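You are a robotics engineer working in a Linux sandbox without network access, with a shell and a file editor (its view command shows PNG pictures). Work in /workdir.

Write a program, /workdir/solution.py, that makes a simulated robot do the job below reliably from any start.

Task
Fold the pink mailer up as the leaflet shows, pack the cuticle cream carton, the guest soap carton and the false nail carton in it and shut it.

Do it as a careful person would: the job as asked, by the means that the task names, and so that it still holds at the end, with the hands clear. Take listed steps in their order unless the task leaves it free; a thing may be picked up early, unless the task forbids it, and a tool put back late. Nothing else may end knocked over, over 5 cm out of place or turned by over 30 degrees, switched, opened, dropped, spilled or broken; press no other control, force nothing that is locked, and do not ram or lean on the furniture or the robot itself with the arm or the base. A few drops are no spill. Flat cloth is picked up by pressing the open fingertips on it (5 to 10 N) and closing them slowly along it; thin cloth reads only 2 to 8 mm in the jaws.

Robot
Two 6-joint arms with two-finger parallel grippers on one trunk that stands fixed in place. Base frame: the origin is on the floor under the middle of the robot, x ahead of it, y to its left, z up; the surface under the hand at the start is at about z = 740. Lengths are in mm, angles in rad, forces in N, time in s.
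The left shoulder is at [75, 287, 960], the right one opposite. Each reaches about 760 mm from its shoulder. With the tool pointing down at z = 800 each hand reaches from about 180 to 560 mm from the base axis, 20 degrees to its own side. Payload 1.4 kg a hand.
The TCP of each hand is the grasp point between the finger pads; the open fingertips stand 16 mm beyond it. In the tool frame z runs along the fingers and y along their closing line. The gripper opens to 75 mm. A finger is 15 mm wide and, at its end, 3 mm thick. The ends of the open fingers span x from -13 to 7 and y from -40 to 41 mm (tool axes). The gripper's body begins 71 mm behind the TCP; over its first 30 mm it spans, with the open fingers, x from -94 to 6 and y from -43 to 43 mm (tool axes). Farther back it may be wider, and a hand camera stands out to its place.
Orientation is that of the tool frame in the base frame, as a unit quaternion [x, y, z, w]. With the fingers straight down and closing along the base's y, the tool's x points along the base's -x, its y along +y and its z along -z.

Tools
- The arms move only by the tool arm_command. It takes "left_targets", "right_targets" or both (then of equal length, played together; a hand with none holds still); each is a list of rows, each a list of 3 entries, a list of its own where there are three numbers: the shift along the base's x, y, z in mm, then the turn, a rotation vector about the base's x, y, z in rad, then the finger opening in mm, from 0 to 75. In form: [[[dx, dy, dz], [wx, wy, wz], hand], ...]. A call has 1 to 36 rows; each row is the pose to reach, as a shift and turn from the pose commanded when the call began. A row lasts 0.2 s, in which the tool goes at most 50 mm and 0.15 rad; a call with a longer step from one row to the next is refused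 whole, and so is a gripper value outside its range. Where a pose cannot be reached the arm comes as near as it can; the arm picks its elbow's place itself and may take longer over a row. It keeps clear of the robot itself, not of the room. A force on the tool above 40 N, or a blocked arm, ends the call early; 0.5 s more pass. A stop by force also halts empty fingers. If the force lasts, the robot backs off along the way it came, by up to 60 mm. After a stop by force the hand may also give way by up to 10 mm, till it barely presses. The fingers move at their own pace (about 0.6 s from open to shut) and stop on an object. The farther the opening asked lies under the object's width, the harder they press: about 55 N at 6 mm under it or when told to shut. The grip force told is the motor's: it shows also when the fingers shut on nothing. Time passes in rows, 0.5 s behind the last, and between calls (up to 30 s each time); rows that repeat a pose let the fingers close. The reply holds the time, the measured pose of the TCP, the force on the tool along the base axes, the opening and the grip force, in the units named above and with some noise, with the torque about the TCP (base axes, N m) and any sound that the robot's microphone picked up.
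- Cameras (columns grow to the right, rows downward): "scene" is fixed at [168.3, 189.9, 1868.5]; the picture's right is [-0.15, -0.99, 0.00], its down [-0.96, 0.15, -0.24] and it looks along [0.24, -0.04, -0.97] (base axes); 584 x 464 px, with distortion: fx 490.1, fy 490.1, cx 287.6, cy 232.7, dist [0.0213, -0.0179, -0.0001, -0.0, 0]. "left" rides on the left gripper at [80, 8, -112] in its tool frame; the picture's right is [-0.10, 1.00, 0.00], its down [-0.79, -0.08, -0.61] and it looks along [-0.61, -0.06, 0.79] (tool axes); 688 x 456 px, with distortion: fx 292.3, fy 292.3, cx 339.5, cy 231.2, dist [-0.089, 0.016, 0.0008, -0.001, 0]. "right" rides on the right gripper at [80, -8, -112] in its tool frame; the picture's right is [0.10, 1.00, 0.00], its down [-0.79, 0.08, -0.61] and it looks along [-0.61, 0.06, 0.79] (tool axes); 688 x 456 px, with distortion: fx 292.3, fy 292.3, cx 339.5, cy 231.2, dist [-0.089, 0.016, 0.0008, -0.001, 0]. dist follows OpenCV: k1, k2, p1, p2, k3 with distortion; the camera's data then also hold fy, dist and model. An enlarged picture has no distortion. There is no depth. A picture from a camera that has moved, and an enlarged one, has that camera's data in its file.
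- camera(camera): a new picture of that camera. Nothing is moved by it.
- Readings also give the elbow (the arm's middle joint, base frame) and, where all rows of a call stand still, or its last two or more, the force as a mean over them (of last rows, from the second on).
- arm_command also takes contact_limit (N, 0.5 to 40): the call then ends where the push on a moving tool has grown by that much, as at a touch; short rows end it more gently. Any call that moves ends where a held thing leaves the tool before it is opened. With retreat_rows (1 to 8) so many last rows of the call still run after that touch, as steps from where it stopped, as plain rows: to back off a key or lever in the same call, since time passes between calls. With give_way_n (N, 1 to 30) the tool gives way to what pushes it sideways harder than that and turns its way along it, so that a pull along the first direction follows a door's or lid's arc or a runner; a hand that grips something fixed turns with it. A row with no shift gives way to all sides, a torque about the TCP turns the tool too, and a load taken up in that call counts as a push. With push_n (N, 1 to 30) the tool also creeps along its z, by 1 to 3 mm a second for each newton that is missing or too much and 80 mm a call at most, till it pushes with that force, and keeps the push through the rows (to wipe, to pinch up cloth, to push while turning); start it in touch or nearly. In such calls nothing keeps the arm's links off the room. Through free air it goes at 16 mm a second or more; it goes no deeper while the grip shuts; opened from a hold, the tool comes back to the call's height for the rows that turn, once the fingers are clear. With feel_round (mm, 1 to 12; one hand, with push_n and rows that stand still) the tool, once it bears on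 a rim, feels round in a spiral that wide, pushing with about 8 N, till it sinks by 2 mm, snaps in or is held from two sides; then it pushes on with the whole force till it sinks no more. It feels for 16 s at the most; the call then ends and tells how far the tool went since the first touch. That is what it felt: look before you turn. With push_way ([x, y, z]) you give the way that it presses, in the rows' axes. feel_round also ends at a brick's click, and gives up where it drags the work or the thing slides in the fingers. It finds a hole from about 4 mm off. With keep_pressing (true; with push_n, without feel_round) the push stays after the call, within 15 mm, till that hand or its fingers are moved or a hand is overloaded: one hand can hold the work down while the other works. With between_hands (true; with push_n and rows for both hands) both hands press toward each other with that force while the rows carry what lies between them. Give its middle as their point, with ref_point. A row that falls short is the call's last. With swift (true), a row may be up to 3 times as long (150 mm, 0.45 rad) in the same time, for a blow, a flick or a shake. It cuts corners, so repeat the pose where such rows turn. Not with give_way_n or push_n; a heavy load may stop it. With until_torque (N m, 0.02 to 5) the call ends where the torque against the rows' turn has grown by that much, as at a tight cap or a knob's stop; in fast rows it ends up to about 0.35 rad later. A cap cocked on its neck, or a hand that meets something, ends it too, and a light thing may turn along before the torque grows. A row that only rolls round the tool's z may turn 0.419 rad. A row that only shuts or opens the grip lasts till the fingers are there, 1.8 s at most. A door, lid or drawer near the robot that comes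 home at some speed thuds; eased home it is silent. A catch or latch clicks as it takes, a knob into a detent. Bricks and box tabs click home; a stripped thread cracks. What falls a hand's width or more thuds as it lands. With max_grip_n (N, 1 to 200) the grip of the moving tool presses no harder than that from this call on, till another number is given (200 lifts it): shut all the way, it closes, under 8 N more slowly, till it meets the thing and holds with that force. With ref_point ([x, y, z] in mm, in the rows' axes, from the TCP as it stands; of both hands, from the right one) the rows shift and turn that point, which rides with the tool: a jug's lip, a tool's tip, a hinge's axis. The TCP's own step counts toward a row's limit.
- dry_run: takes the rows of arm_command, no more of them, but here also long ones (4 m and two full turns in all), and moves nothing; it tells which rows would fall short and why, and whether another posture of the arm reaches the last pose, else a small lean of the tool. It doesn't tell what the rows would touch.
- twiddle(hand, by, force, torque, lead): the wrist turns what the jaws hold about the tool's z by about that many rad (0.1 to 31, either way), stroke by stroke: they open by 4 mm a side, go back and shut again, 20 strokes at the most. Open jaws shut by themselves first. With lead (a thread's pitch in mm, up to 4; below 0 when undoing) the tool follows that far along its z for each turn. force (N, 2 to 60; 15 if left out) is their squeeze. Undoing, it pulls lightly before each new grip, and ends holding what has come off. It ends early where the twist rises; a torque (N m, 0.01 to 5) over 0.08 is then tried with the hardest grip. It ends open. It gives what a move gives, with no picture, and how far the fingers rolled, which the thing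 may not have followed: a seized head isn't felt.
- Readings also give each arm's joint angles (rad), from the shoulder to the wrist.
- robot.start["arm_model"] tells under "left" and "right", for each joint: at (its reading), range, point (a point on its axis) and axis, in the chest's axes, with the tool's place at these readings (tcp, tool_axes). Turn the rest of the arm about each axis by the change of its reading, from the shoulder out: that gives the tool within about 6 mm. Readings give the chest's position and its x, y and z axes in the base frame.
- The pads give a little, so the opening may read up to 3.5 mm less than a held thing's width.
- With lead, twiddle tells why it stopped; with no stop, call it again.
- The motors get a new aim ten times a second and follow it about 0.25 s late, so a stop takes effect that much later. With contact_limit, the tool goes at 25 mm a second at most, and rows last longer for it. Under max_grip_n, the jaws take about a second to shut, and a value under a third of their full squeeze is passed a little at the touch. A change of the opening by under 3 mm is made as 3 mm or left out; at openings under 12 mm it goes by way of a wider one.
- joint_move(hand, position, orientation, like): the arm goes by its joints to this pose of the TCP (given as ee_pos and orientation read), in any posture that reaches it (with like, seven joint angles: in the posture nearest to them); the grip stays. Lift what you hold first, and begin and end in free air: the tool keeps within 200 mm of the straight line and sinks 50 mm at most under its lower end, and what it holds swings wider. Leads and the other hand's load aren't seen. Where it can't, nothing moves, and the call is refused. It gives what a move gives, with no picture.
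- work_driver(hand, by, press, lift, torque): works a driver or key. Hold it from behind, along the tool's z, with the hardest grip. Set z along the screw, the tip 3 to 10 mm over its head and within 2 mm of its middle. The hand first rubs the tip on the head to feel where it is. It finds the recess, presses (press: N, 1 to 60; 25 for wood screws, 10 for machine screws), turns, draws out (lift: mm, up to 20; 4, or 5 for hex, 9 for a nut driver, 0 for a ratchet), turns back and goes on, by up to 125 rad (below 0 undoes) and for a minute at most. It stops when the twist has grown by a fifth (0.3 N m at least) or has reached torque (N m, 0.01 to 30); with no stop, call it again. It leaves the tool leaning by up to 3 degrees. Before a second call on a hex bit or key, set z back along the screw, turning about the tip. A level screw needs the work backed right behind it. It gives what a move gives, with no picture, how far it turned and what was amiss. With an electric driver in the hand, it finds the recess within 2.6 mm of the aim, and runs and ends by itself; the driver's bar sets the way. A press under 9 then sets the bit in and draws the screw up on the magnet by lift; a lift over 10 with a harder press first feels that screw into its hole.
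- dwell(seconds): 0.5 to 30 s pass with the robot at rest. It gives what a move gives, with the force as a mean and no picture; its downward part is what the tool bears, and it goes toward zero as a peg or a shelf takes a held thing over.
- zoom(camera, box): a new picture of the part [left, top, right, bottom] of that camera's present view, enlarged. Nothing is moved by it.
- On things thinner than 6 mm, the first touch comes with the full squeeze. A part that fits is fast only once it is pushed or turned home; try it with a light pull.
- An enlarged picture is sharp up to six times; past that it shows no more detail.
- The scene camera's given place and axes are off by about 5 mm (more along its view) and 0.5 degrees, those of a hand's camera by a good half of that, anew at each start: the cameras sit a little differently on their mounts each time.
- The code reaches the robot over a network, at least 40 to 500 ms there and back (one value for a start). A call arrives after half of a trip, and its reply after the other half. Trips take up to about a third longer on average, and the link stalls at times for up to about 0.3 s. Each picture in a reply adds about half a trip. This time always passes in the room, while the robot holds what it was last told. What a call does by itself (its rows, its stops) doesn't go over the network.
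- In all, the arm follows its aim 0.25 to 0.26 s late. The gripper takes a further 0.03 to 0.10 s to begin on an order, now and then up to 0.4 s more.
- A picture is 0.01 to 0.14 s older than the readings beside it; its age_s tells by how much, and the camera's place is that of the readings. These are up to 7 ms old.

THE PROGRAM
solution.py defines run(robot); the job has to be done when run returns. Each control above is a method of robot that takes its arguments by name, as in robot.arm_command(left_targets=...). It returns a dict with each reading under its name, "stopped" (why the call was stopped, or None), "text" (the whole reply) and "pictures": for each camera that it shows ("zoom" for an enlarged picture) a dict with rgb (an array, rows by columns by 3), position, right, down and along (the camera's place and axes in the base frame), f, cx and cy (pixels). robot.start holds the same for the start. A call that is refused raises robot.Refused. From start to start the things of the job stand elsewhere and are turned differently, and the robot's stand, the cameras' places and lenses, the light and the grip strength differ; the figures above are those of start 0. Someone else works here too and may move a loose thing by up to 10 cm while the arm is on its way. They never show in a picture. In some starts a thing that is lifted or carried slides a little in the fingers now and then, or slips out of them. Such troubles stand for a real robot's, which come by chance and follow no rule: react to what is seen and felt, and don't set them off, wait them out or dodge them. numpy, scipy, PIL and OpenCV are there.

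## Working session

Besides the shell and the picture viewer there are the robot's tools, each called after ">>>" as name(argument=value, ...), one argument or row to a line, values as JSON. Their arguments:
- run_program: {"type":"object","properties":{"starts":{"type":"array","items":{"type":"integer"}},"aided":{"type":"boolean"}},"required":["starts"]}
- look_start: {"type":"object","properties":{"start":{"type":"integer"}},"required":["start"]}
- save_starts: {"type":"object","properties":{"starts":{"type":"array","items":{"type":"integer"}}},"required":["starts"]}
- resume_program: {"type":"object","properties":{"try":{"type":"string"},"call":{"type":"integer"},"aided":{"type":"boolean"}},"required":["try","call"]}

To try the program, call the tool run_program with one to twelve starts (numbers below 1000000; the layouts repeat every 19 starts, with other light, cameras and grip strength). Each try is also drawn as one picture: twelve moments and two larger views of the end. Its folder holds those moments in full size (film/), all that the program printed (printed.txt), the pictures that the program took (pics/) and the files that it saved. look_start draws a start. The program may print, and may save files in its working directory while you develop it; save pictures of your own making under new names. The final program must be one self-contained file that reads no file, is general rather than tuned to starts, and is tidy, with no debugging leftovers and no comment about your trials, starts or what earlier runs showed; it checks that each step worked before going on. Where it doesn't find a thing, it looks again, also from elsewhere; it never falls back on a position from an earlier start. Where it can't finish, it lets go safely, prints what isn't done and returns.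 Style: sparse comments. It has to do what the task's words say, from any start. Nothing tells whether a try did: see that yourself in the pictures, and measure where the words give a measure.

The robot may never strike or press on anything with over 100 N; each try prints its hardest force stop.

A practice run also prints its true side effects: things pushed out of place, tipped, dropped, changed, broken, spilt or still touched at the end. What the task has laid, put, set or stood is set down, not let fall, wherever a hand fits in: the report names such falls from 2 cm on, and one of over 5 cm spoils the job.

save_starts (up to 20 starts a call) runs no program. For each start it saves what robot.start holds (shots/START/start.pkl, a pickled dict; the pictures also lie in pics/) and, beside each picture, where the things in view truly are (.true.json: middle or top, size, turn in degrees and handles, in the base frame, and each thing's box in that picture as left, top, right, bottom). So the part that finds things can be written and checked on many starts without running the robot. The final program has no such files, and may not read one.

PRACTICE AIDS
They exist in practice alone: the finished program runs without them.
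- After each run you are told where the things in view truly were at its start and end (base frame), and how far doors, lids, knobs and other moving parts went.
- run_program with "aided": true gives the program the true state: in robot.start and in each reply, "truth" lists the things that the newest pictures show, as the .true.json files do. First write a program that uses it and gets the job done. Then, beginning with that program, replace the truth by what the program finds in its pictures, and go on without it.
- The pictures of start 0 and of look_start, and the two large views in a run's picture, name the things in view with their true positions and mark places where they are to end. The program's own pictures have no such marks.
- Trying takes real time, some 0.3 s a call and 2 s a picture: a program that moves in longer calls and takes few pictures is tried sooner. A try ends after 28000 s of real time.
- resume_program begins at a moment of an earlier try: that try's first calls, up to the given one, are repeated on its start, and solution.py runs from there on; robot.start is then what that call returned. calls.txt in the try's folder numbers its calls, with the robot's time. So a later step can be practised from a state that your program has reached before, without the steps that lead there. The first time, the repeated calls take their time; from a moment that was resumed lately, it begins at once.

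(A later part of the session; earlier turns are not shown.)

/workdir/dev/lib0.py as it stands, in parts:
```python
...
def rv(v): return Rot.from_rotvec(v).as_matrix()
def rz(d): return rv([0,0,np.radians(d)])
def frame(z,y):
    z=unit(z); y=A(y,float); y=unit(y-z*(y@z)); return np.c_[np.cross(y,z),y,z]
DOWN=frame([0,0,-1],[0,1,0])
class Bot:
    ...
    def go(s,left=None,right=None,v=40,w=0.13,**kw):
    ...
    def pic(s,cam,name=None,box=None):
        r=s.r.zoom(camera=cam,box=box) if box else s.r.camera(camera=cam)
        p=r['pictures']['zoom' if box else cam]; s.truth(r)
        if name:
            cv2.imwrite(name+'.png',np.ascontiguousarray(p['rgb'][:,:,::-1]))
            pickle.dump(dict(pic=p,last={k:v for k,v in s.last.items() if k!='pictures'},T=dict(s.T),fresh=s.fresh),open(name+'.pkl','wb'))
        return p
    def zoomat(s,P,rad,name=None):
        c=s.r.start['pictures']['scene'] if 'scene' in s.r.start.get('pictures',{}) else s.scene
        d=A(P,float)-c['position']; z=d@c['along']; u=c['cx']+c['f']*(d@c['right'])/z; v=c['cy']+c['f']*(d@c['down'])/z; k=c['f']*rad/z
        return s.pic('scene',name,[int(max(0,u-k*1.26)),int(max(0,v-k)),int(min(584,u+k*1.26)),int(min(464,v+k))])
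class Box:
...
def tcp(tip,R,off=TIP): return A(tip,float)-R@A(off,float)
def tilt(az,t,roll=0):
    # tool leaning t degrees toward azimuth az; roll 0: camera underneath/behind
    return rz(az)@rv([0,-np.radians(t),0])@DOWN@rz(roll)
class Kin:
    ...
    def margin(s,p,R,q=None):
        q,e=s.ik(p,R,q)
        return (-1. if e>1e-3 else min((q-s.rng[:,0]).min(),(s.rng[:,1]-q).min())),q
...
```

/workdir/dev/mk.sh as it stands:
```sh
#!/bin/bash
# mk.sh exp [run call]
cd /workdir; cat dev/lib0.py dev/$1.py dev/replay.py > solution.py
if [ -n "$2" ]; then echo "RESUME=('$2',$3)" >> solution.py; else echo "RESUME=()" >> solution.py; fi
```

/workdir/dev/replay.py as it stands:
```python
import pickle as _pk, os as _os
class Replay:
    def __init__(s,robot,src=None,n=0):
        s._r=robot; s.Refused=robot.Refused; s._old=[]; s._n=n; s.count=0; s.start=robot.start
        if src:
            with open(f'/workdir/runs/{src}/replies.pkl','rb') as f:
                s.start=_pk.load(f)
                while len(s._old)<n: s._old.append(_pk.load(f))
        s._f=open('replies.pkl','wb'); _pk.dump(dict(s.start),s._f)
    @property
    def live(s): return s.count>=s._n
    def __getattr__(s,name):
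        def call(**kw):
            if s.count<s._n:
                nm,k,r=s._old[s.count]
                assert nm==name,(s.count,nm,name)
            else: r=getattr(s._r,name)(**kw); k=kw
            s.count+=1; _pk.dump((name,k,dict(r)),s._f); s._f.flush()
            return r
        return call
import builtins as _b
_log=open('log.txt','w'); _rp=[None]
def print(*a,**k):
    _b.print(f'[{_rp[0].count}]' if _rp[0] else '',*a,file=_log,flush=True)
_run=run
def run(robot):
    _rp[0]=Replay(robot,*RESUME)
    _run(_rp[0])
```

View /workdir/tmp/a.png

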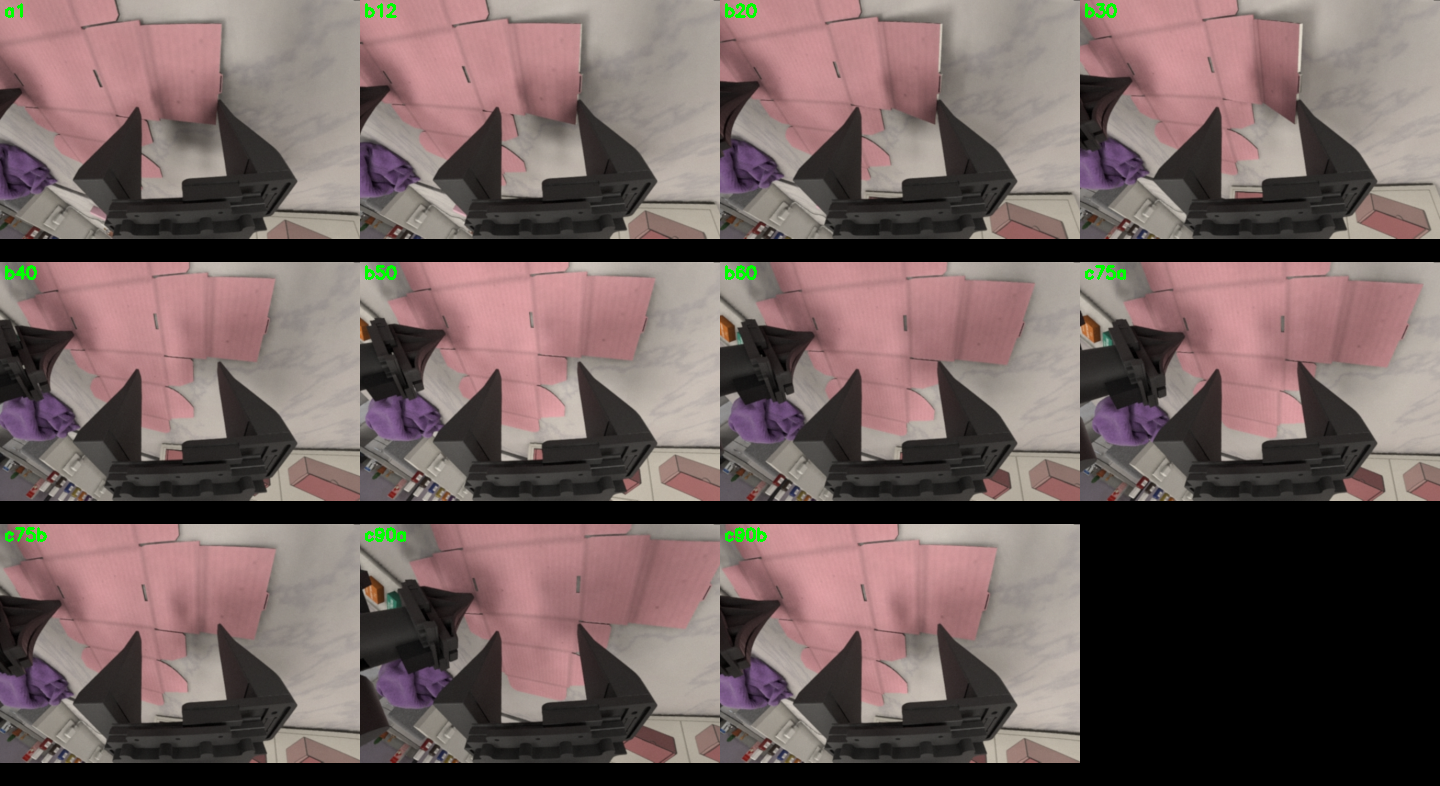

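```bash
cd /workdir
cat > tmp/rect.py <<'EOF'
import json,cv2,numpy as np
A=np.array
c=json.load(open('runs/002_start0/pics/007_zoom.json')); im=cv2.imread('runs/002_start0/blank.png')
def rect(im,c,cx,cy,yaw,S=3):
    X,Y=np.meshgrid(np.arange(285,-130,-1/S),np.arange(235,-235,-1/S),indexing='ij')
    a=np.radians(yaw); P=np.stack([cx+X*np.cos(a)-Y*np.sin(a),cy+X*np.sin(a)+Y*np.cos(a),X*0+743],-1)-A(c['position'])
    z=P@A(c['along']); u=c['cx']+c['f']*(P@A(c['right']))/z; v=c['cy']+c['f']*(P@A(c['down']))/z
    return cv2.remap(im,u.astype('f'),v.astype('f'),cv2.INTER_CUBIC)
o=rect(im,c,381,204,1)
for x in range(-120,290,20):
    cv2.line(o,(0,(285-x)*3),(o.shape[1],(285-x)*3),(0,90,0),1); cv2.putText(o,str(x),(2,(285-x)*3),0,0.5,(255,0,0),1)
for y in range(-220,230,20):
    cv2.line(o,((235-y)*3,0),((235-y)*3,o.shape[0]),(0,90,0),1); cv2.putText(o,str(y),((235-y)*3,12),0,0.45,(255,0,0),1)
o0=rect(im,c,381,204,1).astype(float)
r=(o0[...,2]-o0[...,1])/(o0.sum(-1)+1)
m=(r>0.075).astype('u1')
cs,_=cv2.findContours(m,cv2.RETR_CCOMP,cv2.CHAIN_APPROX_NONE)
for k in sorted(cs,key=cv2.contourArea)[::-1][:6]:
    if cv2.contourArea(k)<100: continue
    p=cv2.approxPolyDP(k,2.0,True)[:,0]
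    print([(round(285-v/3,1),round(235-u/3,1)) for u,v in p.tolist()])
cv2.imwrite('tmp/a.png',o)
EOF
python3 tmp/rect.py
```

```text
[(269.7, 64.7), (264.3, 72.0), (257.7, 76.3), (247.7, 78.0), (219.0, 77.7), (215.7, 79.3), (215.7, 81.0), (213.7, 83.3), (208.3, 84.0), (199.3, 106.3), (191.3, 130.7), (188.3, 135.7), (161.3, 135.7), (154.3, 131.7), (140.3, 120.7), (131.0, 111.0), (124.0, 101.0), (121.3, 95.7), (119.7, 88.7), (117.7, 86.7), (113.3, 92.3), (112.0, 111.7), (98.0, 136.0), (63.0, 136.7), (59.3, 135.7), (56.7, 133.0), (54.7, 133.7), (54.0, 155.7), (49.7, 157.7), (46.7, 221.7), (45.7, 222.7), (13.7, 222.3), (8.7, 225.3), (-5.3, 225.3), (-9.7, 222.3), (-43.3, 221.7), (-45.0, 206.7), (-44.3, 205.3), (-46.3, 160.7), (-47.3, 157.0), (-51.0, 154.0), (-51.0, 133.7), (-53.0, 132.7), (-55.0, 134.7), (-59.7, 136.0), (-94.3, 135.0), (-108.3, 110.3), (-109.0, 93.3), (-111.7, 87.7), (-111.3, 16.7), (-102.3, 10.3), (-100.3, 4.3), (-102.3, -2.0), (-105.0, -4.7), (-111.0, -7.7), (-111.0, -73.0), (-110.3, -80.3), (-108.3, -83.3), (-107.3, -101.0), (-96.7, -120.3), (-92.0, -126.7), (-55.3, -126.3), (-51.0, -122.3), (-49.7, -123.7), (-49.0, -145.7), (-46.7, -146.3), (-45.0, -149.0), (-45.0, -162.3), (-43.7, -170.7), (-41.7, -211.3), (-39.7, -212.7), (-8.0, -212.3), (-3.3, -215.3), (11.0, -215.0), (13.7, -212.3), (47.7, -212.0), (49.0, -207.3), (51.3, -147.3), (55.3, -144.7), (55.7, -123.3), (58.0, -122.7), (63.3, -126.0), (98.7, -125.3), (112.3, -102.0), (114.0, -81.3), (117.3, -77.3), (117.0, -73.7), (118.3, -72.3), (119.7, -73.7), (120.3, -79.3), (122.3, -84.7), (129.0, -96.3), (134.3, -102.7), (147.0, -114.3), (158.3, -122.3), (162.3, -124.0), (187.3, -124.0), (191.0, -122.0), (206.3, -77.3), (209.0, -72.0), (214.7, -71.0), (216.3, -67.0), (219.3, -65.3), (252.0, -65.3), (258.7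, -63.7), (264.7, -59.7), (270.0, -52.0), (271.7, -44.0), (271.3, 56.7)]
[(13.7, -75.7), (13.3, -77.3), (11.0, -79.0), (-6.3, -79.0), (-8.3, -77.0), (-7.7, -74.3), (10.3, -73.3), (12.0, -73.7)]
[(12.7, 87.3), (12.3, 85.0), (10.0, 83.7), (-7.0, 83.7), (-8.7, 85.3), (-8.3, 87.3), (-6.7, 88.7), (11.0, 88.7)]
[(277.3, 235.0), (278.0, 225.7), (280.0, 222.7), (285.0, 219.3), (285.0, 235.0)]
[(-50.3, -81.7), (-48.7, -83.3), (-48.7, -86.3), (-49.7, -87.7), (-51.0, -87.0), (-51.3, -85.3)]
[(55.7, 91.3), (54.3, 91.3), (53.3, 93.3), (54.7, 97.0), (56.0, 95.3)]
```

View /workdir/tmp/a.png

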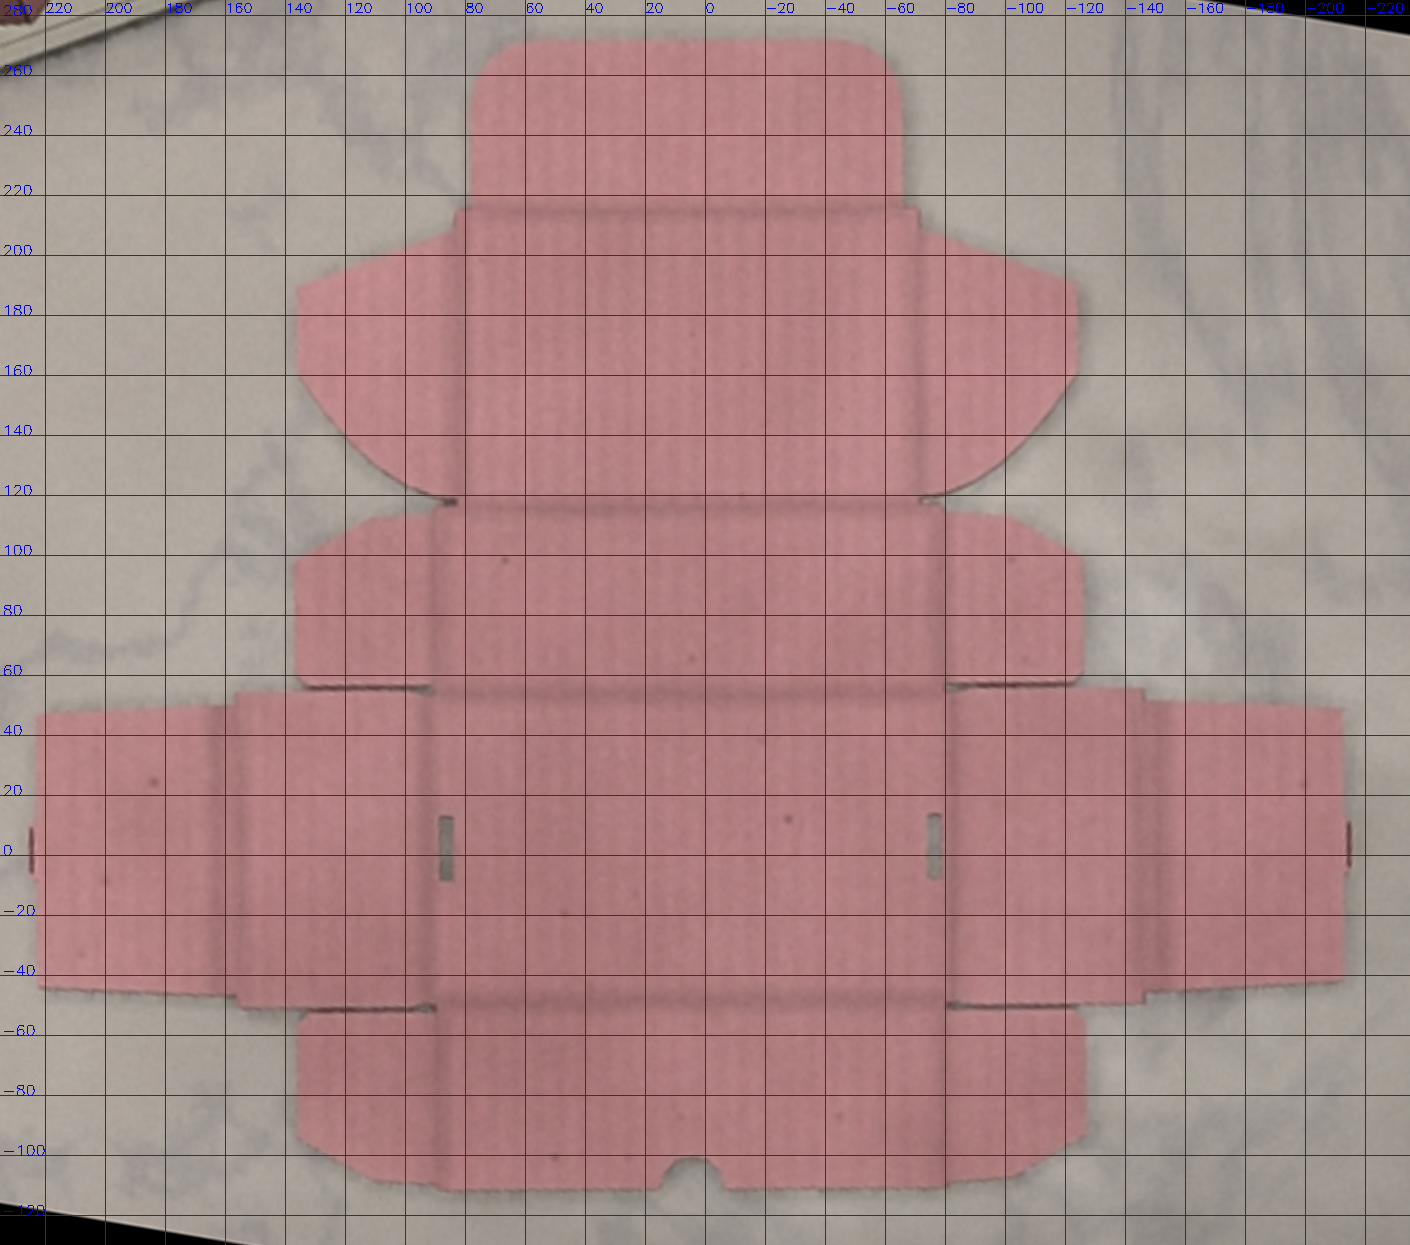

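```bash
cd /workdir; cat > dev/model.py <<'EOF'
TABLE = 740.0
BOARD = 2.8


def _blank():
    """The panels as they lie flat: x runs toward the lid, y to the left."""
    def mirrored(half):
        return half + [(x, -y) for x, y in half[::-1]]

    out = [('floor', None, None, None, mirrored([(-51.5, 88.3), (51.5, 88.3)]), ()),
           ('front', 'floor', (-51.5, 0), (0, 1), mirrored([(-113.6, 85), (-51.5, 85)]), (3,)),
           ('back', 'floor', (51.5, 0), (0, -1), mirrored([(51.5, 85), (114.7, 85)]), ()),
           ('lid', 'back', (114.7, 0), (0, -1), mirrored([(114.7, 77), (214.2, 77)]), ()),
           ('flap', 'lid', (214.2, 0), (0, -1),
            mirrored([(214.2, 71.8), (250, 71.8), (257, 70), (263, 66), (268, 59), (270.5, 50)]),
            range(11))]
    ear = [(54.5, 85), (53.5, 127.5), (57.5, 131), (96, 131), (110.4, 105.7), (112, 85)]
    wing = [(117.5, 77), (119.5, 86), (123.5, 95), (132, 107.5), (144, 119), (159.5, 130),
            (187.5, 130), (207.5, 77)]
    for s, side in ((1, 'L'), (-1, 'R')):
        for name, parent, hinge, outline, free in (
                ('fear', 'front', 85, [(-x, y) for x, y in ear], range(5)),
                ('bear', 'back', 85, ear, range(5)),
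                ('wing', 'lid', 77, wing, range(7)),
                ('outer', 'floor', 88.3, [(-52.5, 88.3), (-52.5, 151.4), (52.5, 151.4), (52.5, 88.3)], (0, 2)),
                ('top', 'outer' + side, 151.4, [(-48.6, 151.4), (-48.6, 158), (48.6, 158), (48.6, 151.4)], (0, 2)),
                ('inner', 'top' + side, 158, [(-48.5, 158), (-45.3, 218.4), (45.3, 218.4), (48.5, 158)], range(3))):
            out.append((name + side, parent, (0, s * hinge), (s, 0), [(x, s * y) for x, y in outline], free))
    return out


class Blank:
    """The mailer as stiff panels on hinges."""

    def __init__(self):
        panels = _blank()
        self.names = [p[0] for p in panels]
        self.index = {n: i for i, n in enumerate(self.names)}
        self.parent = [self.index.get(p[1]) for p in panels]
        self.pivot = np.array([[*(p[2] or (0, 0)), 0] for p in panels], float)
        self.axis = np.array([[*(p[3] or (0, 0)), 0] for p in panels], float)
        self.outline = [np.array(p[4], float) for p in panels]
        self.chain = np.zeros((len(panels), len(panels)), bool)
        self.borders = []
        points = []
        for i, poly in enumerate(self.outline):
            j = i
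            while j:
                self.chain[i, j] = True
                j = self.parent[j]
            step = np.roll(poly, -1, 0) - poly
            normal = step[:, ::-1] * (1, -1) / np.linalg.norm(step, axis=1)[:, None]
            normal *= np.sign(((poly - poly.mean(0)) * normal).sum(1))[:, None]
            self.borders.append((normal, (poly * normal).sum(1)))
            for k in panels[i][5]:
                n = max(1, round(np.linalg.norm(step[k]) / 5))
                for t in (np.arange(n) + 0.5) / n:
                    p = poly[k] + t * step[k]
                    notch = self.names[i] == 'front' and abs(p[1]) < 15
                    tab = self.names[i].startswith('inner') and abs(p[0]) < 12
                    if not notch and not tab:
                        points.append((i, *p, 0, *normal[k], 0))
        for s in (1, -1):
            for x in (-6, 0, 6):
                points += [(0, x, s * 78.7, 0, 0, s, 0), (0, x, s * 84, 0, 0, -s, 0)]
            points += [(0, 10.5, s * 81.3, 0, -1, 0, 0), (0, -10.5, s * 81.3, 0, 1, 0, 0)]
        points = np.array(points, float)
        self.owner, self.points, self.outward = points[:, 0].astype(int), points[:, 1:4], points[:, 4:]

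    def frames(self, place, angles):
        """Rotation and shift of each panel from flat coordinates to the base frame."""
        turns = Rot.from_rotvec(self.axis * np.radians(angles)[:, None]).as_matrix()
        R = np.empty_like(turns)
        t = np.empty((len(turns), 3))
        R[0], t[0] = rz(place[2]), (place[0], place[1], TABLE + BOARD / 2)
        for i, j in enumerate(self.parent[1:], 1):
            R[i] = R[j] @ turns[i]
            t[i] = t[j] + (R[j] - R[i]) @ self.pivot[i]
        return R, t

    def hits(self, R, t, eye, points, grow=0.0):
        """For each panel and point, the share of the way from eye to point where the sight line crosses it."""
        out = np.full((len(R), len(points)), np.inf)
        for i, (normal, offset) in enumerate(self.borders):
            e, d = (eye - t[i]) @ R[i], (points - eye) @ R[i]
            k = -e[2] / np.where(abs(d[:, 2]) < 1e-9, 1e-9, d[:, 2])
            inside = ((e[:2] + k[:, None] * d[:, :2]) @ normal.T - offset).max(1) < grow
            out[i] = np.where(inside & (k > 0), k, np.inf)
        return out


BLANK = Blank()


class View:
    """A picture with its camera; R holds the picture's right, down and along as columns."""

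    def __init__(self, picture):
        self.rgb = np.asarray(picture['rgb'], np.float32)
        self.p = np.array(picture['position'], float)
        self.R = Rot.from_matrix(np.array([picture[k] for k in ('right', 'down', 'along')], float).T).as_matrix()
        self.f = np.array([picture['f'], picture.get('fy', picture['f'])], float)
        self.c = np.array([picture['cx'], picture['cy']], float)
        self.dist = np.array(picture.get('dist', np.zeros(5)), float)
        self.size = np.array(self.rgb.shape[1::-1])
        light = self.rgb.sum(2)
        bright = light > np.percentile(light, 40)
        tint = self.rgb[bright] / light[bright, None]
        grey = np.median(tint[tint[:, 0] - tint[:, 1] <= np.percentile(tint[:, 0] - tint[:, 1], 30)], axis=0)
        self.rgb = self.rgb / (3 * grey).astype(np.float32)
        self.light = self.rgb.mean(2)
        self.white = np.percentile(self.light, 85)
        self.red = self.rgb[..., 0] - self.rgb[..., 1]

    def project(self, points, p=None, R=None):
        q = (points - (self.p if p is None else p)) @ (self.R if R is None else R)
        x = q[..., :2] / np.maximum(q[..., 2:], 1e-3)
        r2 = np.minimum((x ** 2).sum(-1, keepdims=True), 3.0)
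        k1, k2, p1, p2, k3 = self.dist
        uv = x * (1 + r2 * (k1 + r2 * (k2 + r2 * k3)) + 2 * (x @ (p2, p1))[..., None]) + r2 * (p2, p1)
        return np.clip(uv * self.f + self.c, -5000, 5000)

    def inside(self, uv, border=2):
        return ((uv > border) & (uv < self.size - 1 - border)).all(-1)

    @staticmethod
    def sample(image, uv):
        uv = uv.astype(np.float32)
        return cv2.remap(image, uv[..., 0], uv[..., 1], cv2.INTER_LINEAR, borderMode=cv2.BORDER_REPLICATE)

    def rim(self, R, t):
        """The visible points of the cut edges, with their outward directions in the picture."""
        own = BLANK.owner
        points = np.einsum('nij,nj->ni', R[own], BLANK.points) + t[own]
        outward, normal = np.einsum('nij,nj->ni', R[own], BLANK.outward), R[own, :, 2]
        sight = self.p - points
        reach = np.linalg.norm(sight, axis=1)
        facing = (sight * normal).sum(1) / reach
        points = points + normal * (np.sign(facing) * BOARD / 2)[:, None]
        uv = self.project(points)
        along = self.project(points + np.cross(normal, outward)) - uv
        across = along[:, ::-1] * (1, -1) / (np.linalg.norm(along, axis=1)[:, None] + 1e-9)
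        across *= np.sign(((self.project(points + outward) - uv) * across).sum(1))[:, None]
        k = BLANK.hits(R, t, self.p, points - outward, 1.0)
        k[own, np.arange(len(own))] = np.inf
        seen = ((1 - k.min(0)) * reach < 1.0) & (abs(facing) > 0.12) & self.inside(uv, 3)
        seen &= (-sight @ self.R[:, 2] > 0.5 * reach) & (points[:, 2] > TABLE + 0.5)
        return own[seen], points[seen], uv[seen], across[seen]

    def edges(self, uv, across, span):
        """How far outward the nearest step from pink to not pink lies; nan where there is none."""
        s = np.arange(-span - 2, span + 2.01, 0.5)
        line = uv[:, None] + across[:, None] * s[:, None]
        side = across[:, None, ::-1] * (1, -1)
        red = sum(self.sample(self.red, line + d * side) for d in (-1.5, 0, 1.5)) / 3
        light = self.sample(self.light, line)
        fall = red[:, 2:-6] + red[:, 1:-7] - red[:, 6:-2] - red[:, 7:-1]
        inner, outer = red[:, :-8] / (light[:, :-8] + 5), red[:, 8:] / (light[:, 8:] + 5)
        peak = (fall >= np.roll(fall, 1, 1)) & (fall > np.roll(fall, -1, 1))
        peak &= (inner > 0.2) & (fall > 0.5 * red[:, :-8]) & (outer < 0.8 * inner)
        peak &= (light[:, 8:] > 0.5 * light[:, :-8]) & (light[:, :-8] > 0.25 * self.white) & self.inside(line[:, 4:-4])
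        peak[:, [0, -1]] = False
        s = s[4:-4]
        j = np.where(peak, abs(s), np.inf).argmin(1).clip(1, len(s) - 2)
        n = np.arange(len(j))
        a, b, c = fall[n, j - 1], fall[n, j], fall[n, j + 1]
        return np.where(peak[n, j], s[j] + 0.25 * (a - c) / np.minimum(a - 2 * b + c, -1e-6), np.nan)
EOF
cat > dev/e4.py <<'EOF'
def run(robot):
    b=Bot(robot); m=b.T['pink mailer']; B=Box(m['centre'],m['yaw']); rng=np.random.default_rng(1)
    park={'left':([150,520,950],rz(60)@DOWN,75),'right':([200,-400,950],DOWN,75)}
    for h,o in (('left','right'),('right','left')):
        b.go(**{o:[park[o]]})
        n=0;tries=0
        while n<22 and tries<3000:
            tries+=1
            base=A([60,300 if h=='left' else -300]); tip=B.p(rng.uniform(-130,60),rng.uniform(-200,200),rng.uniform(45,150))
            az0=np.degrees(np.arctan2(*(tip[:2]-base)[::-1]))
            az=az0+rng.uniform(-80,80); R=tilt(az,rng.uniform(0,32),0); R=R@rz(rng.uniform(-90,90))
            p=tcp(tip,R)
            if p[0]<260: continue
            cam=p+R@[80,0,-112]; al=R@[-.61,0,.79]; hit=cam+al*(740-cam[2])/min(al[2],-1e-3)
            if np.linalg.norm(hit-B.p(30,0,0))>170 or cam[0]<210: continue
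            q=A(b.last[h+'_joint angles'])[[0,1,3,4,5,6]]
            if b.K[h].margin(p,R,q)[0]<0.1: continue
            try: b.go(**{h:[(p,R,75 if n%4==0 else 0)]})
            except RuntimeError: continue
            b.go(**{h:[(None,None,None)]})
            b.pic(h,f'{h}{n:02d}'); n+=1
EOF
dev/mk.sh e4
```

```text
(no output)
```

>>> run_program(
  starts=[0,16],
  aided=true,
)

```text
start 0: the program ran to its end; ended at 175 s after 134 calls; force stops 0; side effects: none; picture: runs/010_start0/film.png
truly, at the start (base frame, mm): pink mailer middle [381.0, 204.0, 741.0], turned -89.0 degrees; cuticle cream carton middle [433.0, -132.0, 753.0], turned 134.0 degrees; pink mailer top [385.0, 204.0, 743.0], turned -89.0 degrees; guest soap carton middle [389.0, -173.0, 752.0], turned 134.0 degrees; false nail carton middle [344.0, -216.0, 752.0], turned 134.0 degrees; gift tray middle [389.0, -173.0, 746.0], turned 134.0 degrees; pink mailer right front ear middle [301.0, 95.0, 741.0], turned to -0.0 degrees (shut 90.0, open 0.0); pink mailer right inner wall middle [384.0, 15.0, 741.0], turned to -0.0 degrees (shut 90.0, open 0.0); pink mailer front wall middle [299.0, 202.0, 741.0], turned to 0.0 degrees (shut 90.0, open 0.0); pink mailer right outer wall middle [383.0, 84.0, 741.0], turned to -0.0 degrees (shut 90.0, open 0.0); pink mailer right wall top middle [383.0, 49.0, 741.0], turned to -0.0 degrees (shut 90.0, open 0.0); pink mailer right back ear middle [464.0, 97.0, 741.0], turned to 0.0 degrees (shut 90.0, open 0.0); pink mailer left front ear middle [298.0, 310.0, 741.0], turned to -0.0 degrees (shut 90.0, open 0.0); pink mailer back wall middle [464.0, 205.0, 741.0], turned to -0.0 degrees (shut 90.0, open 0.0); pink mailer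 left outer wall middle [379.0, 324.0, 741.0], turned to -0.0 degrees (shut 90.0, open 0.0); pink mailer left wall top middle [379.0, 358.0, 741.0], turned to -0.0 degrees (shut 90.0, open 0.0)
truly, at the end (base frame, mm): pink mailer middle [381.0, 204.0, 741.0], turned -89.0 degrees; cuticle cream carton middle [433.0, -132.0, 753.0], turned 134.0 degrees; pink mailer top [385.0, 204.0, 743.0], turned -89.0 degrees; guest soap carton middle [389.0, -173.0, 752.0], turned 134.0 degrees; false nail carton middle [344.0, -216.0, 752.0], turned 134.0 degrees; pink mailer right outer wall middle [383.0, 84.0, 741.0], turned to -0.0 degrees (shut 90.0, open 0.0); pink mailer right wall top middle [383.0, 49.0, 741.0], turned to -0.0 degrees (shut 90.0, open 0.0); pink mailer right front ear middle [301.0, 95.0, 741.0], turned to -0.0 degrees (shut 90.0, open 0.0); pink mailer right back ear middle [464.0, 97.0, 741.0], turned to 0.0 degrees (shut 90.0, open 0.0); pink mailer right inner wall middle [384.0, 15.0, 741.0], turned to -0.0 degrees (shut 90.0, open 0.0); pink mailer front wall middle [299.0, 202.0, 741.0], turned to 0.0 degrees (shut 90.0, open 0.0); pink mailer back wall middle [464.0, 205.0, 741.0], turned to -0.0 degrees (shut 90.0, open 0.0); pink mailer right lid wing middle [547.0, 106.0, 741.0], turned to 0.0 degrees (shut 90.0, open 0.0); pink mailer lid middle [546.0, 206.0, 741.0], turned to -0.0 degrees (shut 90.0, open 0.0); pink mailer left outer wall middle [379.0, 324.0, 741.0], turned to -0.0 degrees (shut 90.0, open 0.0); pink mailer left front ear middle [298.0, 310.0, 741.0], turned to -0.0 degrees (shut 90.0, open 0.0)
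truly, parts that move: pink mailer right front ear turns from 90 (shut) to 0 (open) degrees: -0 at the start, -0 to -0 on the way, -0 at the end; pink mailer right inner wall turns from 90 (shut) to 0 (open) degrees: -0 at the start, -0 to -0 on the way, -0 at the end; pink mailer front wall turns from 90 (shut) to 0 (open) degrees: 0 at the start, 0 to 0 on the way, 0 at the end; pink mailer right outer wall turns from 90 (shut) to 0 (open) degrees: -0 at the start, -0 to -0 on the way, -0 at the end; pink mailer right wall top turns from 90 (shut) to 0 (open) degrees: -0 at the start, -0 to -0 on the way, -0 at the end; pink mailer right back ear turns from 90 (shut) to 0 (open) degrees: 0 at the start, 0 to 0 on the way, 0 at the end; pink mailer left front ear turns from 90 (shut) to 0 (open) degrees: -0 at the start, -0 to -0 on the way, -0 at the end; pink mailer back wall turns from 90 (shut) to 0 (open) degrees: -0 at the start, -0 to -0 on the way, -0 at the end

start 16: the program ran to its end; ended at 152 s after 134 calls; force stops 0; side effects: none; picture: runs/010_start16/film.png
truly, at the start (base frame, mm): pink mailer middle [344.0, 99.0, 741.0], turned -61.0 degrees; cuticle cream carton middle [436.0, -283.0, 753.0], turned 60.0 degrees; pink mailer top [348.0, 101.0, 743.0], turned -61.0 degrees; guest soap carton middle [384.0, -253.0, 752.0], turned 60.0 degrees; false nail carton middle [330.0, -221.0, 752.0], turned 60.0 degrees; pink mailer front wall middle [272.0, 59.0, 741.0], turned to 0.0 degrees (shut 90.0, open 0.0); pink mailer right front ear middle [325.0, -35.0, 741.0], turned to -0.0 degrees (shut 90.0, open 0.0); pink mailer left front ear middle [221.0, 154.0, 741.0], turned to -0.0 degrees (shut 90.0, open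 0.0); pink mailer right outer wall middle [402.0, -7.0, 741.0], turned to -0.0 degrees (shut 90.0, open 0.0); gift tray middle [384.0, -253.0, 746.0], turned 60.0 degrees; pink mailer left outer wall middle [287.0, 204.0, 741.0], turned to -0.0 degrees (shut 90.0, open 0.0); pink mailer back wall middle [417.0, 139.0, 741.0], turned to -0.0 degrees (shut 90.0, open 0.0); pink mailer right wall top middle [419.0, -37.0, 741.0], turned to -0.0 degrees (shut 90.0, open 0.0); pink mailer left wall top middle [270.0, 234.0, 741.0], turned to -0.0 degrees (shut 90.0, open 0.0); pink mailer right back ear middle [468.0, 44.0, 741.0], turned to 0.0 degrees (shut 90.0, open 0.0); pink mailer left back ear middle [364.0, 232.0, 741.0], turned to 0.0 degrees (shut 90.0, open 0.0)
truly, at the end (base frame, mm): pink mailer middle [344.0, 99.0, 741.0], turned -61.0 degrees; pink mailer top [348.0, 101.0, 743.0], turned -61.0 degrees; false nail carton middle [330.0, -221.0, 752.0], turned 60.0 degrees; pink mailer right front ear middle [325.0, -35.0, 741.0], turned to -0.0 degrees (shut 90.0, open 0.0); pink mailer right outer wall middle [402.0, -7.0, 741.0], turned to -0.0 degrees (shut 90.0, open 0.0); pink mailer right wall top middle [419.0, -37.0, 741.0], turned to -0.0 degrees (shut 90.0, open 0.0); pink mailer front wall middle [272.0, 59.0, 741.0], turned to 0.0 degrees (shut 90.0, open 0.0); pink mailer right inner wall middle [435.0, -67.0, 741.0], turned to -0.0 degrees (shut 90.0, open 0.0); pink mailer right back ear middle [468.0, 44.0, 741.0], turned to 0.0 degrees (shut 90.0, open 0.0); pink mailer back wall middle [417.0, 139.0, 741.0], turned to -0.0 degrees (shut 90.0, open 0.0); pink mailer left front ear middle [221.0, 154.0, 741.0], turned to -0.0 degrees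 (shut 90.0, open 0.0); gift tray middle [384.0, -253.0, 746.0], turned 60.0 degrees; pink mailer left outer wall middle [287.0, 204.0, 741.0], turned to -0.0 degrees (shut 90.0, open 0.0); pink mailer right lid wing middle [537.0, 90.0, 741.0], turned to 0.0 degrees (shut 90.0, open 0.0); pink mailer left back ear middle [364.0, 232.0, 741.0], turned to 0.0 degrees (shut 90.0, open 0.0); pink mailer lid middle [489.0, 178.0, 741.0], turned to -0.0 degrees (shut 90.0, open 0.0)
truly, parts that move: pink mailer front wall turns from 90 (shut) to 0 (open) degrees: 0 at the start, 0 to 0 on the way, 0 at the end; pink mailer right front ear turns from 90 (shut) to 0 (open) degrees: -0 at the start, -0 to -0 on the way, -0 at the end; pink mailer left front ear turns from 90 (shut) to 0 (open) degrees: -0 at the start, -0 to -0 on the way, -0 at the end; pink mailer right outer wall turns from 90 (shut) to 0 (open) degrees: -0 at the start, -0 to -0 on the way, -0 at the end; pink mailer left outer wall turns from 90 (shut) to 0 (open) degrees: -0 at the start, -0 to -0 on the way, -0 at the end; pink mailer back wall turns from 90 (shut) to 0 (open) degrees: -0 at the start, -0 to -0 on the way, -0 at the end; pink mailer right wall top turns from 90 (shut) to 0 (open) degrees: -0 at the start, -0 to -0 on the way, -0 at the end; pink mailer left wall top turns from 90 (shut) to 0 (open) degrees: -0 at the start, -0 to -0 on the way, -0 at the end
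```

```bash
cd /workdir
cat > tmp/cal.py <<'EOF'
exec(open('dev/lib0.py').read()); exec(open('dev/model.py').read())
import glob,sys
from scipy.optimize import least_squares
def pnp(V,place,ang):
    R,t=BLANK.frames(place,ang); p0,R0=V.p.copy(),V.R.copy(); x=np.zeros(6)
    for span in (30,20,12,8,4,3,3):
        own,P,uv,n=V.rim(R,t); d=V.edges(uv,n,span); ok=np.isfinite(d)
        P,n,tg=P[ok],n[ok],(uv+n*d[:,None])[ok]
        def f(x): return np.r_[((V.project(P,p0+x[:3],rv(x[3:]/100)@R0)-tg)*n).sum(1),x/30]
        r=least_squares(f,x,loss='cauchy',f_scale=max(0.5,span/6)); x=r.x
        V.p,V.R=p0+x[:3],rv(x[3:]/100)@R0
    res=f(x)[:-6]; C=np.linalg.inv(r.jac.T@r.jac)*0.3**2
    return x,res,own[ok],tg,C,len(uv),r.jac[:-6].T@r.jac[:-6]
if __name__=='__main__':
  out={}; ims=[]; RES=[]
  for run in sys.argv[1:]:
    for f in sorted(glob.glob(f'runs/{run}/*t[0-9][0-9].pkl')):
        d=pickle.load(open(f,'rb')); m=d['T']['pink mailer']; V=View(d['pic']); h=f.split('/')[-1][:-6]
        x,res,own,tg,C,N,H=pnp(V,(*m['centre'][:2],m['yaw']+90),np.zeros(17))
        tp=A(d['last'][h+'_ee_pos']); p0=A(d['pic']['position']); dt=x[:3]+(rv(x[3:]/100)-np.eye(3))@(tp-p0)
        if int(f[-6:-4])<6: print(f[5:],'tcp err',dt,'rot',np.degrees(x[3:]/100),'n',len(res),N,'mad %.2f'%np.median(abs(res)),'mean %.2f'%np.median(res))
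        out[f]=dict(h=h,last=d['last'],p=V.p,R=V.R,p0=p0,R0=View(d['pic']).R,mad=np.median(abs(res)),n=len(res),H=H)
        im=np.ascontiguousarray(d['pic']['rgb'][:,:,::-1])
        for (u,v),e in zip(tg,res): cv2.circle(im,(int(u+.5),int(v+.5)),1,(0,255,0) if abs(e)<1 else (255,0,0),-1)
        ims.append(im)
  pickle.dump(out,open('tmp/cal.pkl','wb'))
  print(np.round([o['mad'] for o in out.values()],2).tolist())
  cv2.imwrite('tmp/a.png',np.vstack([np.hstack([ims[0],ims[5]]),np.hstack([ims[24],ims[50]])]))
EOF
time python3 tmp/cal.py 010_start0 010_start16
```

```text
010_start0/left00.pkl tcp err [ 1.5 -2.5 -2.9] rot [-0.8  0.6  0.9] n 230 351 mad 0.22 mean -0.09
010_start0/left01.pkl tcp err [ 1.2  2.  -2.6] rot [-0.6  0.7  0.8] n 211 308 mad 0.21 mean -0.03
010_start0/left02.pkl tcp err [ 0.5  2.4 -3. ] rot [-0.6  0.9  0.9] n 195 261 mad 0.29 mean -0.14
010_start0/left03.pkl tcp err [ 1.5  3.6 -6. ] rot [0.3 0.9 0.9] n 184 290 mad 0.17 mean -0.06
010_start0/left04.pkl tcp err [-1.  -1.  -4.4] rot [-0.3  0.6  0.8] n 211 311 mad 0.26 mean -0.05
010_start0/left05.pkl tcp err [ 1.5 -3.3 -2.5] rot [-0.9  0.8  0.6] n 214 390 mad 0.25 mean -0.05
010_start0/right00.pkl tcp err [  8.7 -12.4  -8.4] rot [-3.   1.7 -3.7] n 235 364 mad 0.19 mean -0.08
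010_start0/right01.pkl tcp err [  1.7 -12.7  -6.8] rot [-3.3  2.  -3.7] n 259 396 mad 0.23 mean -0.10
010_start0/right02.pkl tcp err [  9.7 -13.   -8.2] rot [-3.5  1.8 -3.7] n 215 348 mad 0.17 mean -0.07
010_start0/right03.pkl tcp err [  5.5 -10.1  -9.2] rot [-2.5  1.7 -3.4] n 247 375 mad 0.14 mean -0.04
010_start0/right04.pkl tcp err [  5.2 -12.6  -3.4] rot [-1.7  1.8 -3.6] n 79 396 mad 0.18 mean 0.02
010_start0/right05.pkl tcp err [ -0.1 -10.6  -3.7] rot [-3.2  3.1 -3.6] n 231 396 mad 0.24 mean -0.10
010_start16/left00.pkl tcp err [-2.8  3.   2.4] rot [0.8 3.7 5.2] n 208 305 mad 0.21 mean -0.07
010_start16/left01.pkl tcp err [-5.2  6.1  2.3] rot [0.7 1.7 5.2] n 238 375 mad 0.18 mean -0.01
010_start16/left02.pkl tcp err [2.5 8.2 3.7] rot [1.8 2.1 5.2] n 229 329 mad 0.27 mean -0.07
010_start16/left03.pkl tcp err [-0.5  7.7  5.4] rot [1.7 1.8 5.2] n 189 251 mad 0.25 mean -0.06
010_start16/left04.pkl tcp err [-1.9 17.8 -1.2] rot [2.3 2.9 5.1] n 200 281 mad 0.18 mean -0.04
010_start16/left05.pkl tcp err [-5.2  1.2  2.4] rot [0.1 4.4 4.8] n 224 321 mad 0.18 mean -0.02
010_start16/right00.pkl tcp err [ 3.  -8.3 -4.9] rot [-1.6  1.6  1.5] n 171 240 mad 0.17 mean -0.06
010_start16/right01.pkl tcp err [ 1.9 -7.5 -3.4] rot [-1.   1.9  1. ] n 159 242 mad 0.22 mean -0.06
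010_start16/right02.pkl tcp err [-0.2 -2.8 -1.2] rot [-0.3  2.   1.3] n 253 396 mad 0.18 mean -0.03
010_start16/right03.pkl tcp err [ 1.6 -3.3 -1.3] rot [-0.6  2.   1.2] n 223 396 mad 0.13 mean -0.05
010_start16/right04.pkl tcp err [ 1.1 -3.4 -0.8] rot [-0.5  1.8  1.1] n 269 375 mad 0.19 mean 0.00
010_start16/right05.pkl tcp err [ 1.2 -4.8 -1.5] rot [-0.8  1.7  1. ] n 204 310 mad 0.18 mean -0.08
[0.22, 0.21, 0.29, 0.17, 0.26, 0.25, 0.16, 0.18, 0.2, 0.17, 0.31, 0.18, 0.2, 0.17, 0.14, 0.2, 0.29, 0.13, 0.16, 0.17, 0.16, 0.16, 0.19, 0.23, 0.17, 0.14, 0.18, 0.24, 0.17, 0.14, 0.29, 0.18, 0.16, 0.18, 0.21, 0.16, 0.19, 0.14, 0.17, 0.14, 0.17, 0.18, 0.26, 0.23, 0.21, 0.18, 0.27, 0.25, 0.18, 0.18, 0.19, 0.18, 0.24, 0.18, 0.2, 0.2, 0.22, 0.18, 0.25, 0.17, 0.23, 0.2, 0.16, 0.26, 0.18, 0.21, 0.17, 0.22, 0.18, 0.13, 0.19, 0.18, 0.16, 0.23, 0.15, 0.15, 0.28, 0.17, 0.13, 0.13, 0.19, 0.19, 0.11, 0.14, 0.24, 0.31, 0.17, 0.22]
real	0m8.227s
user	0m8.038s
sys	0m0.296s
```

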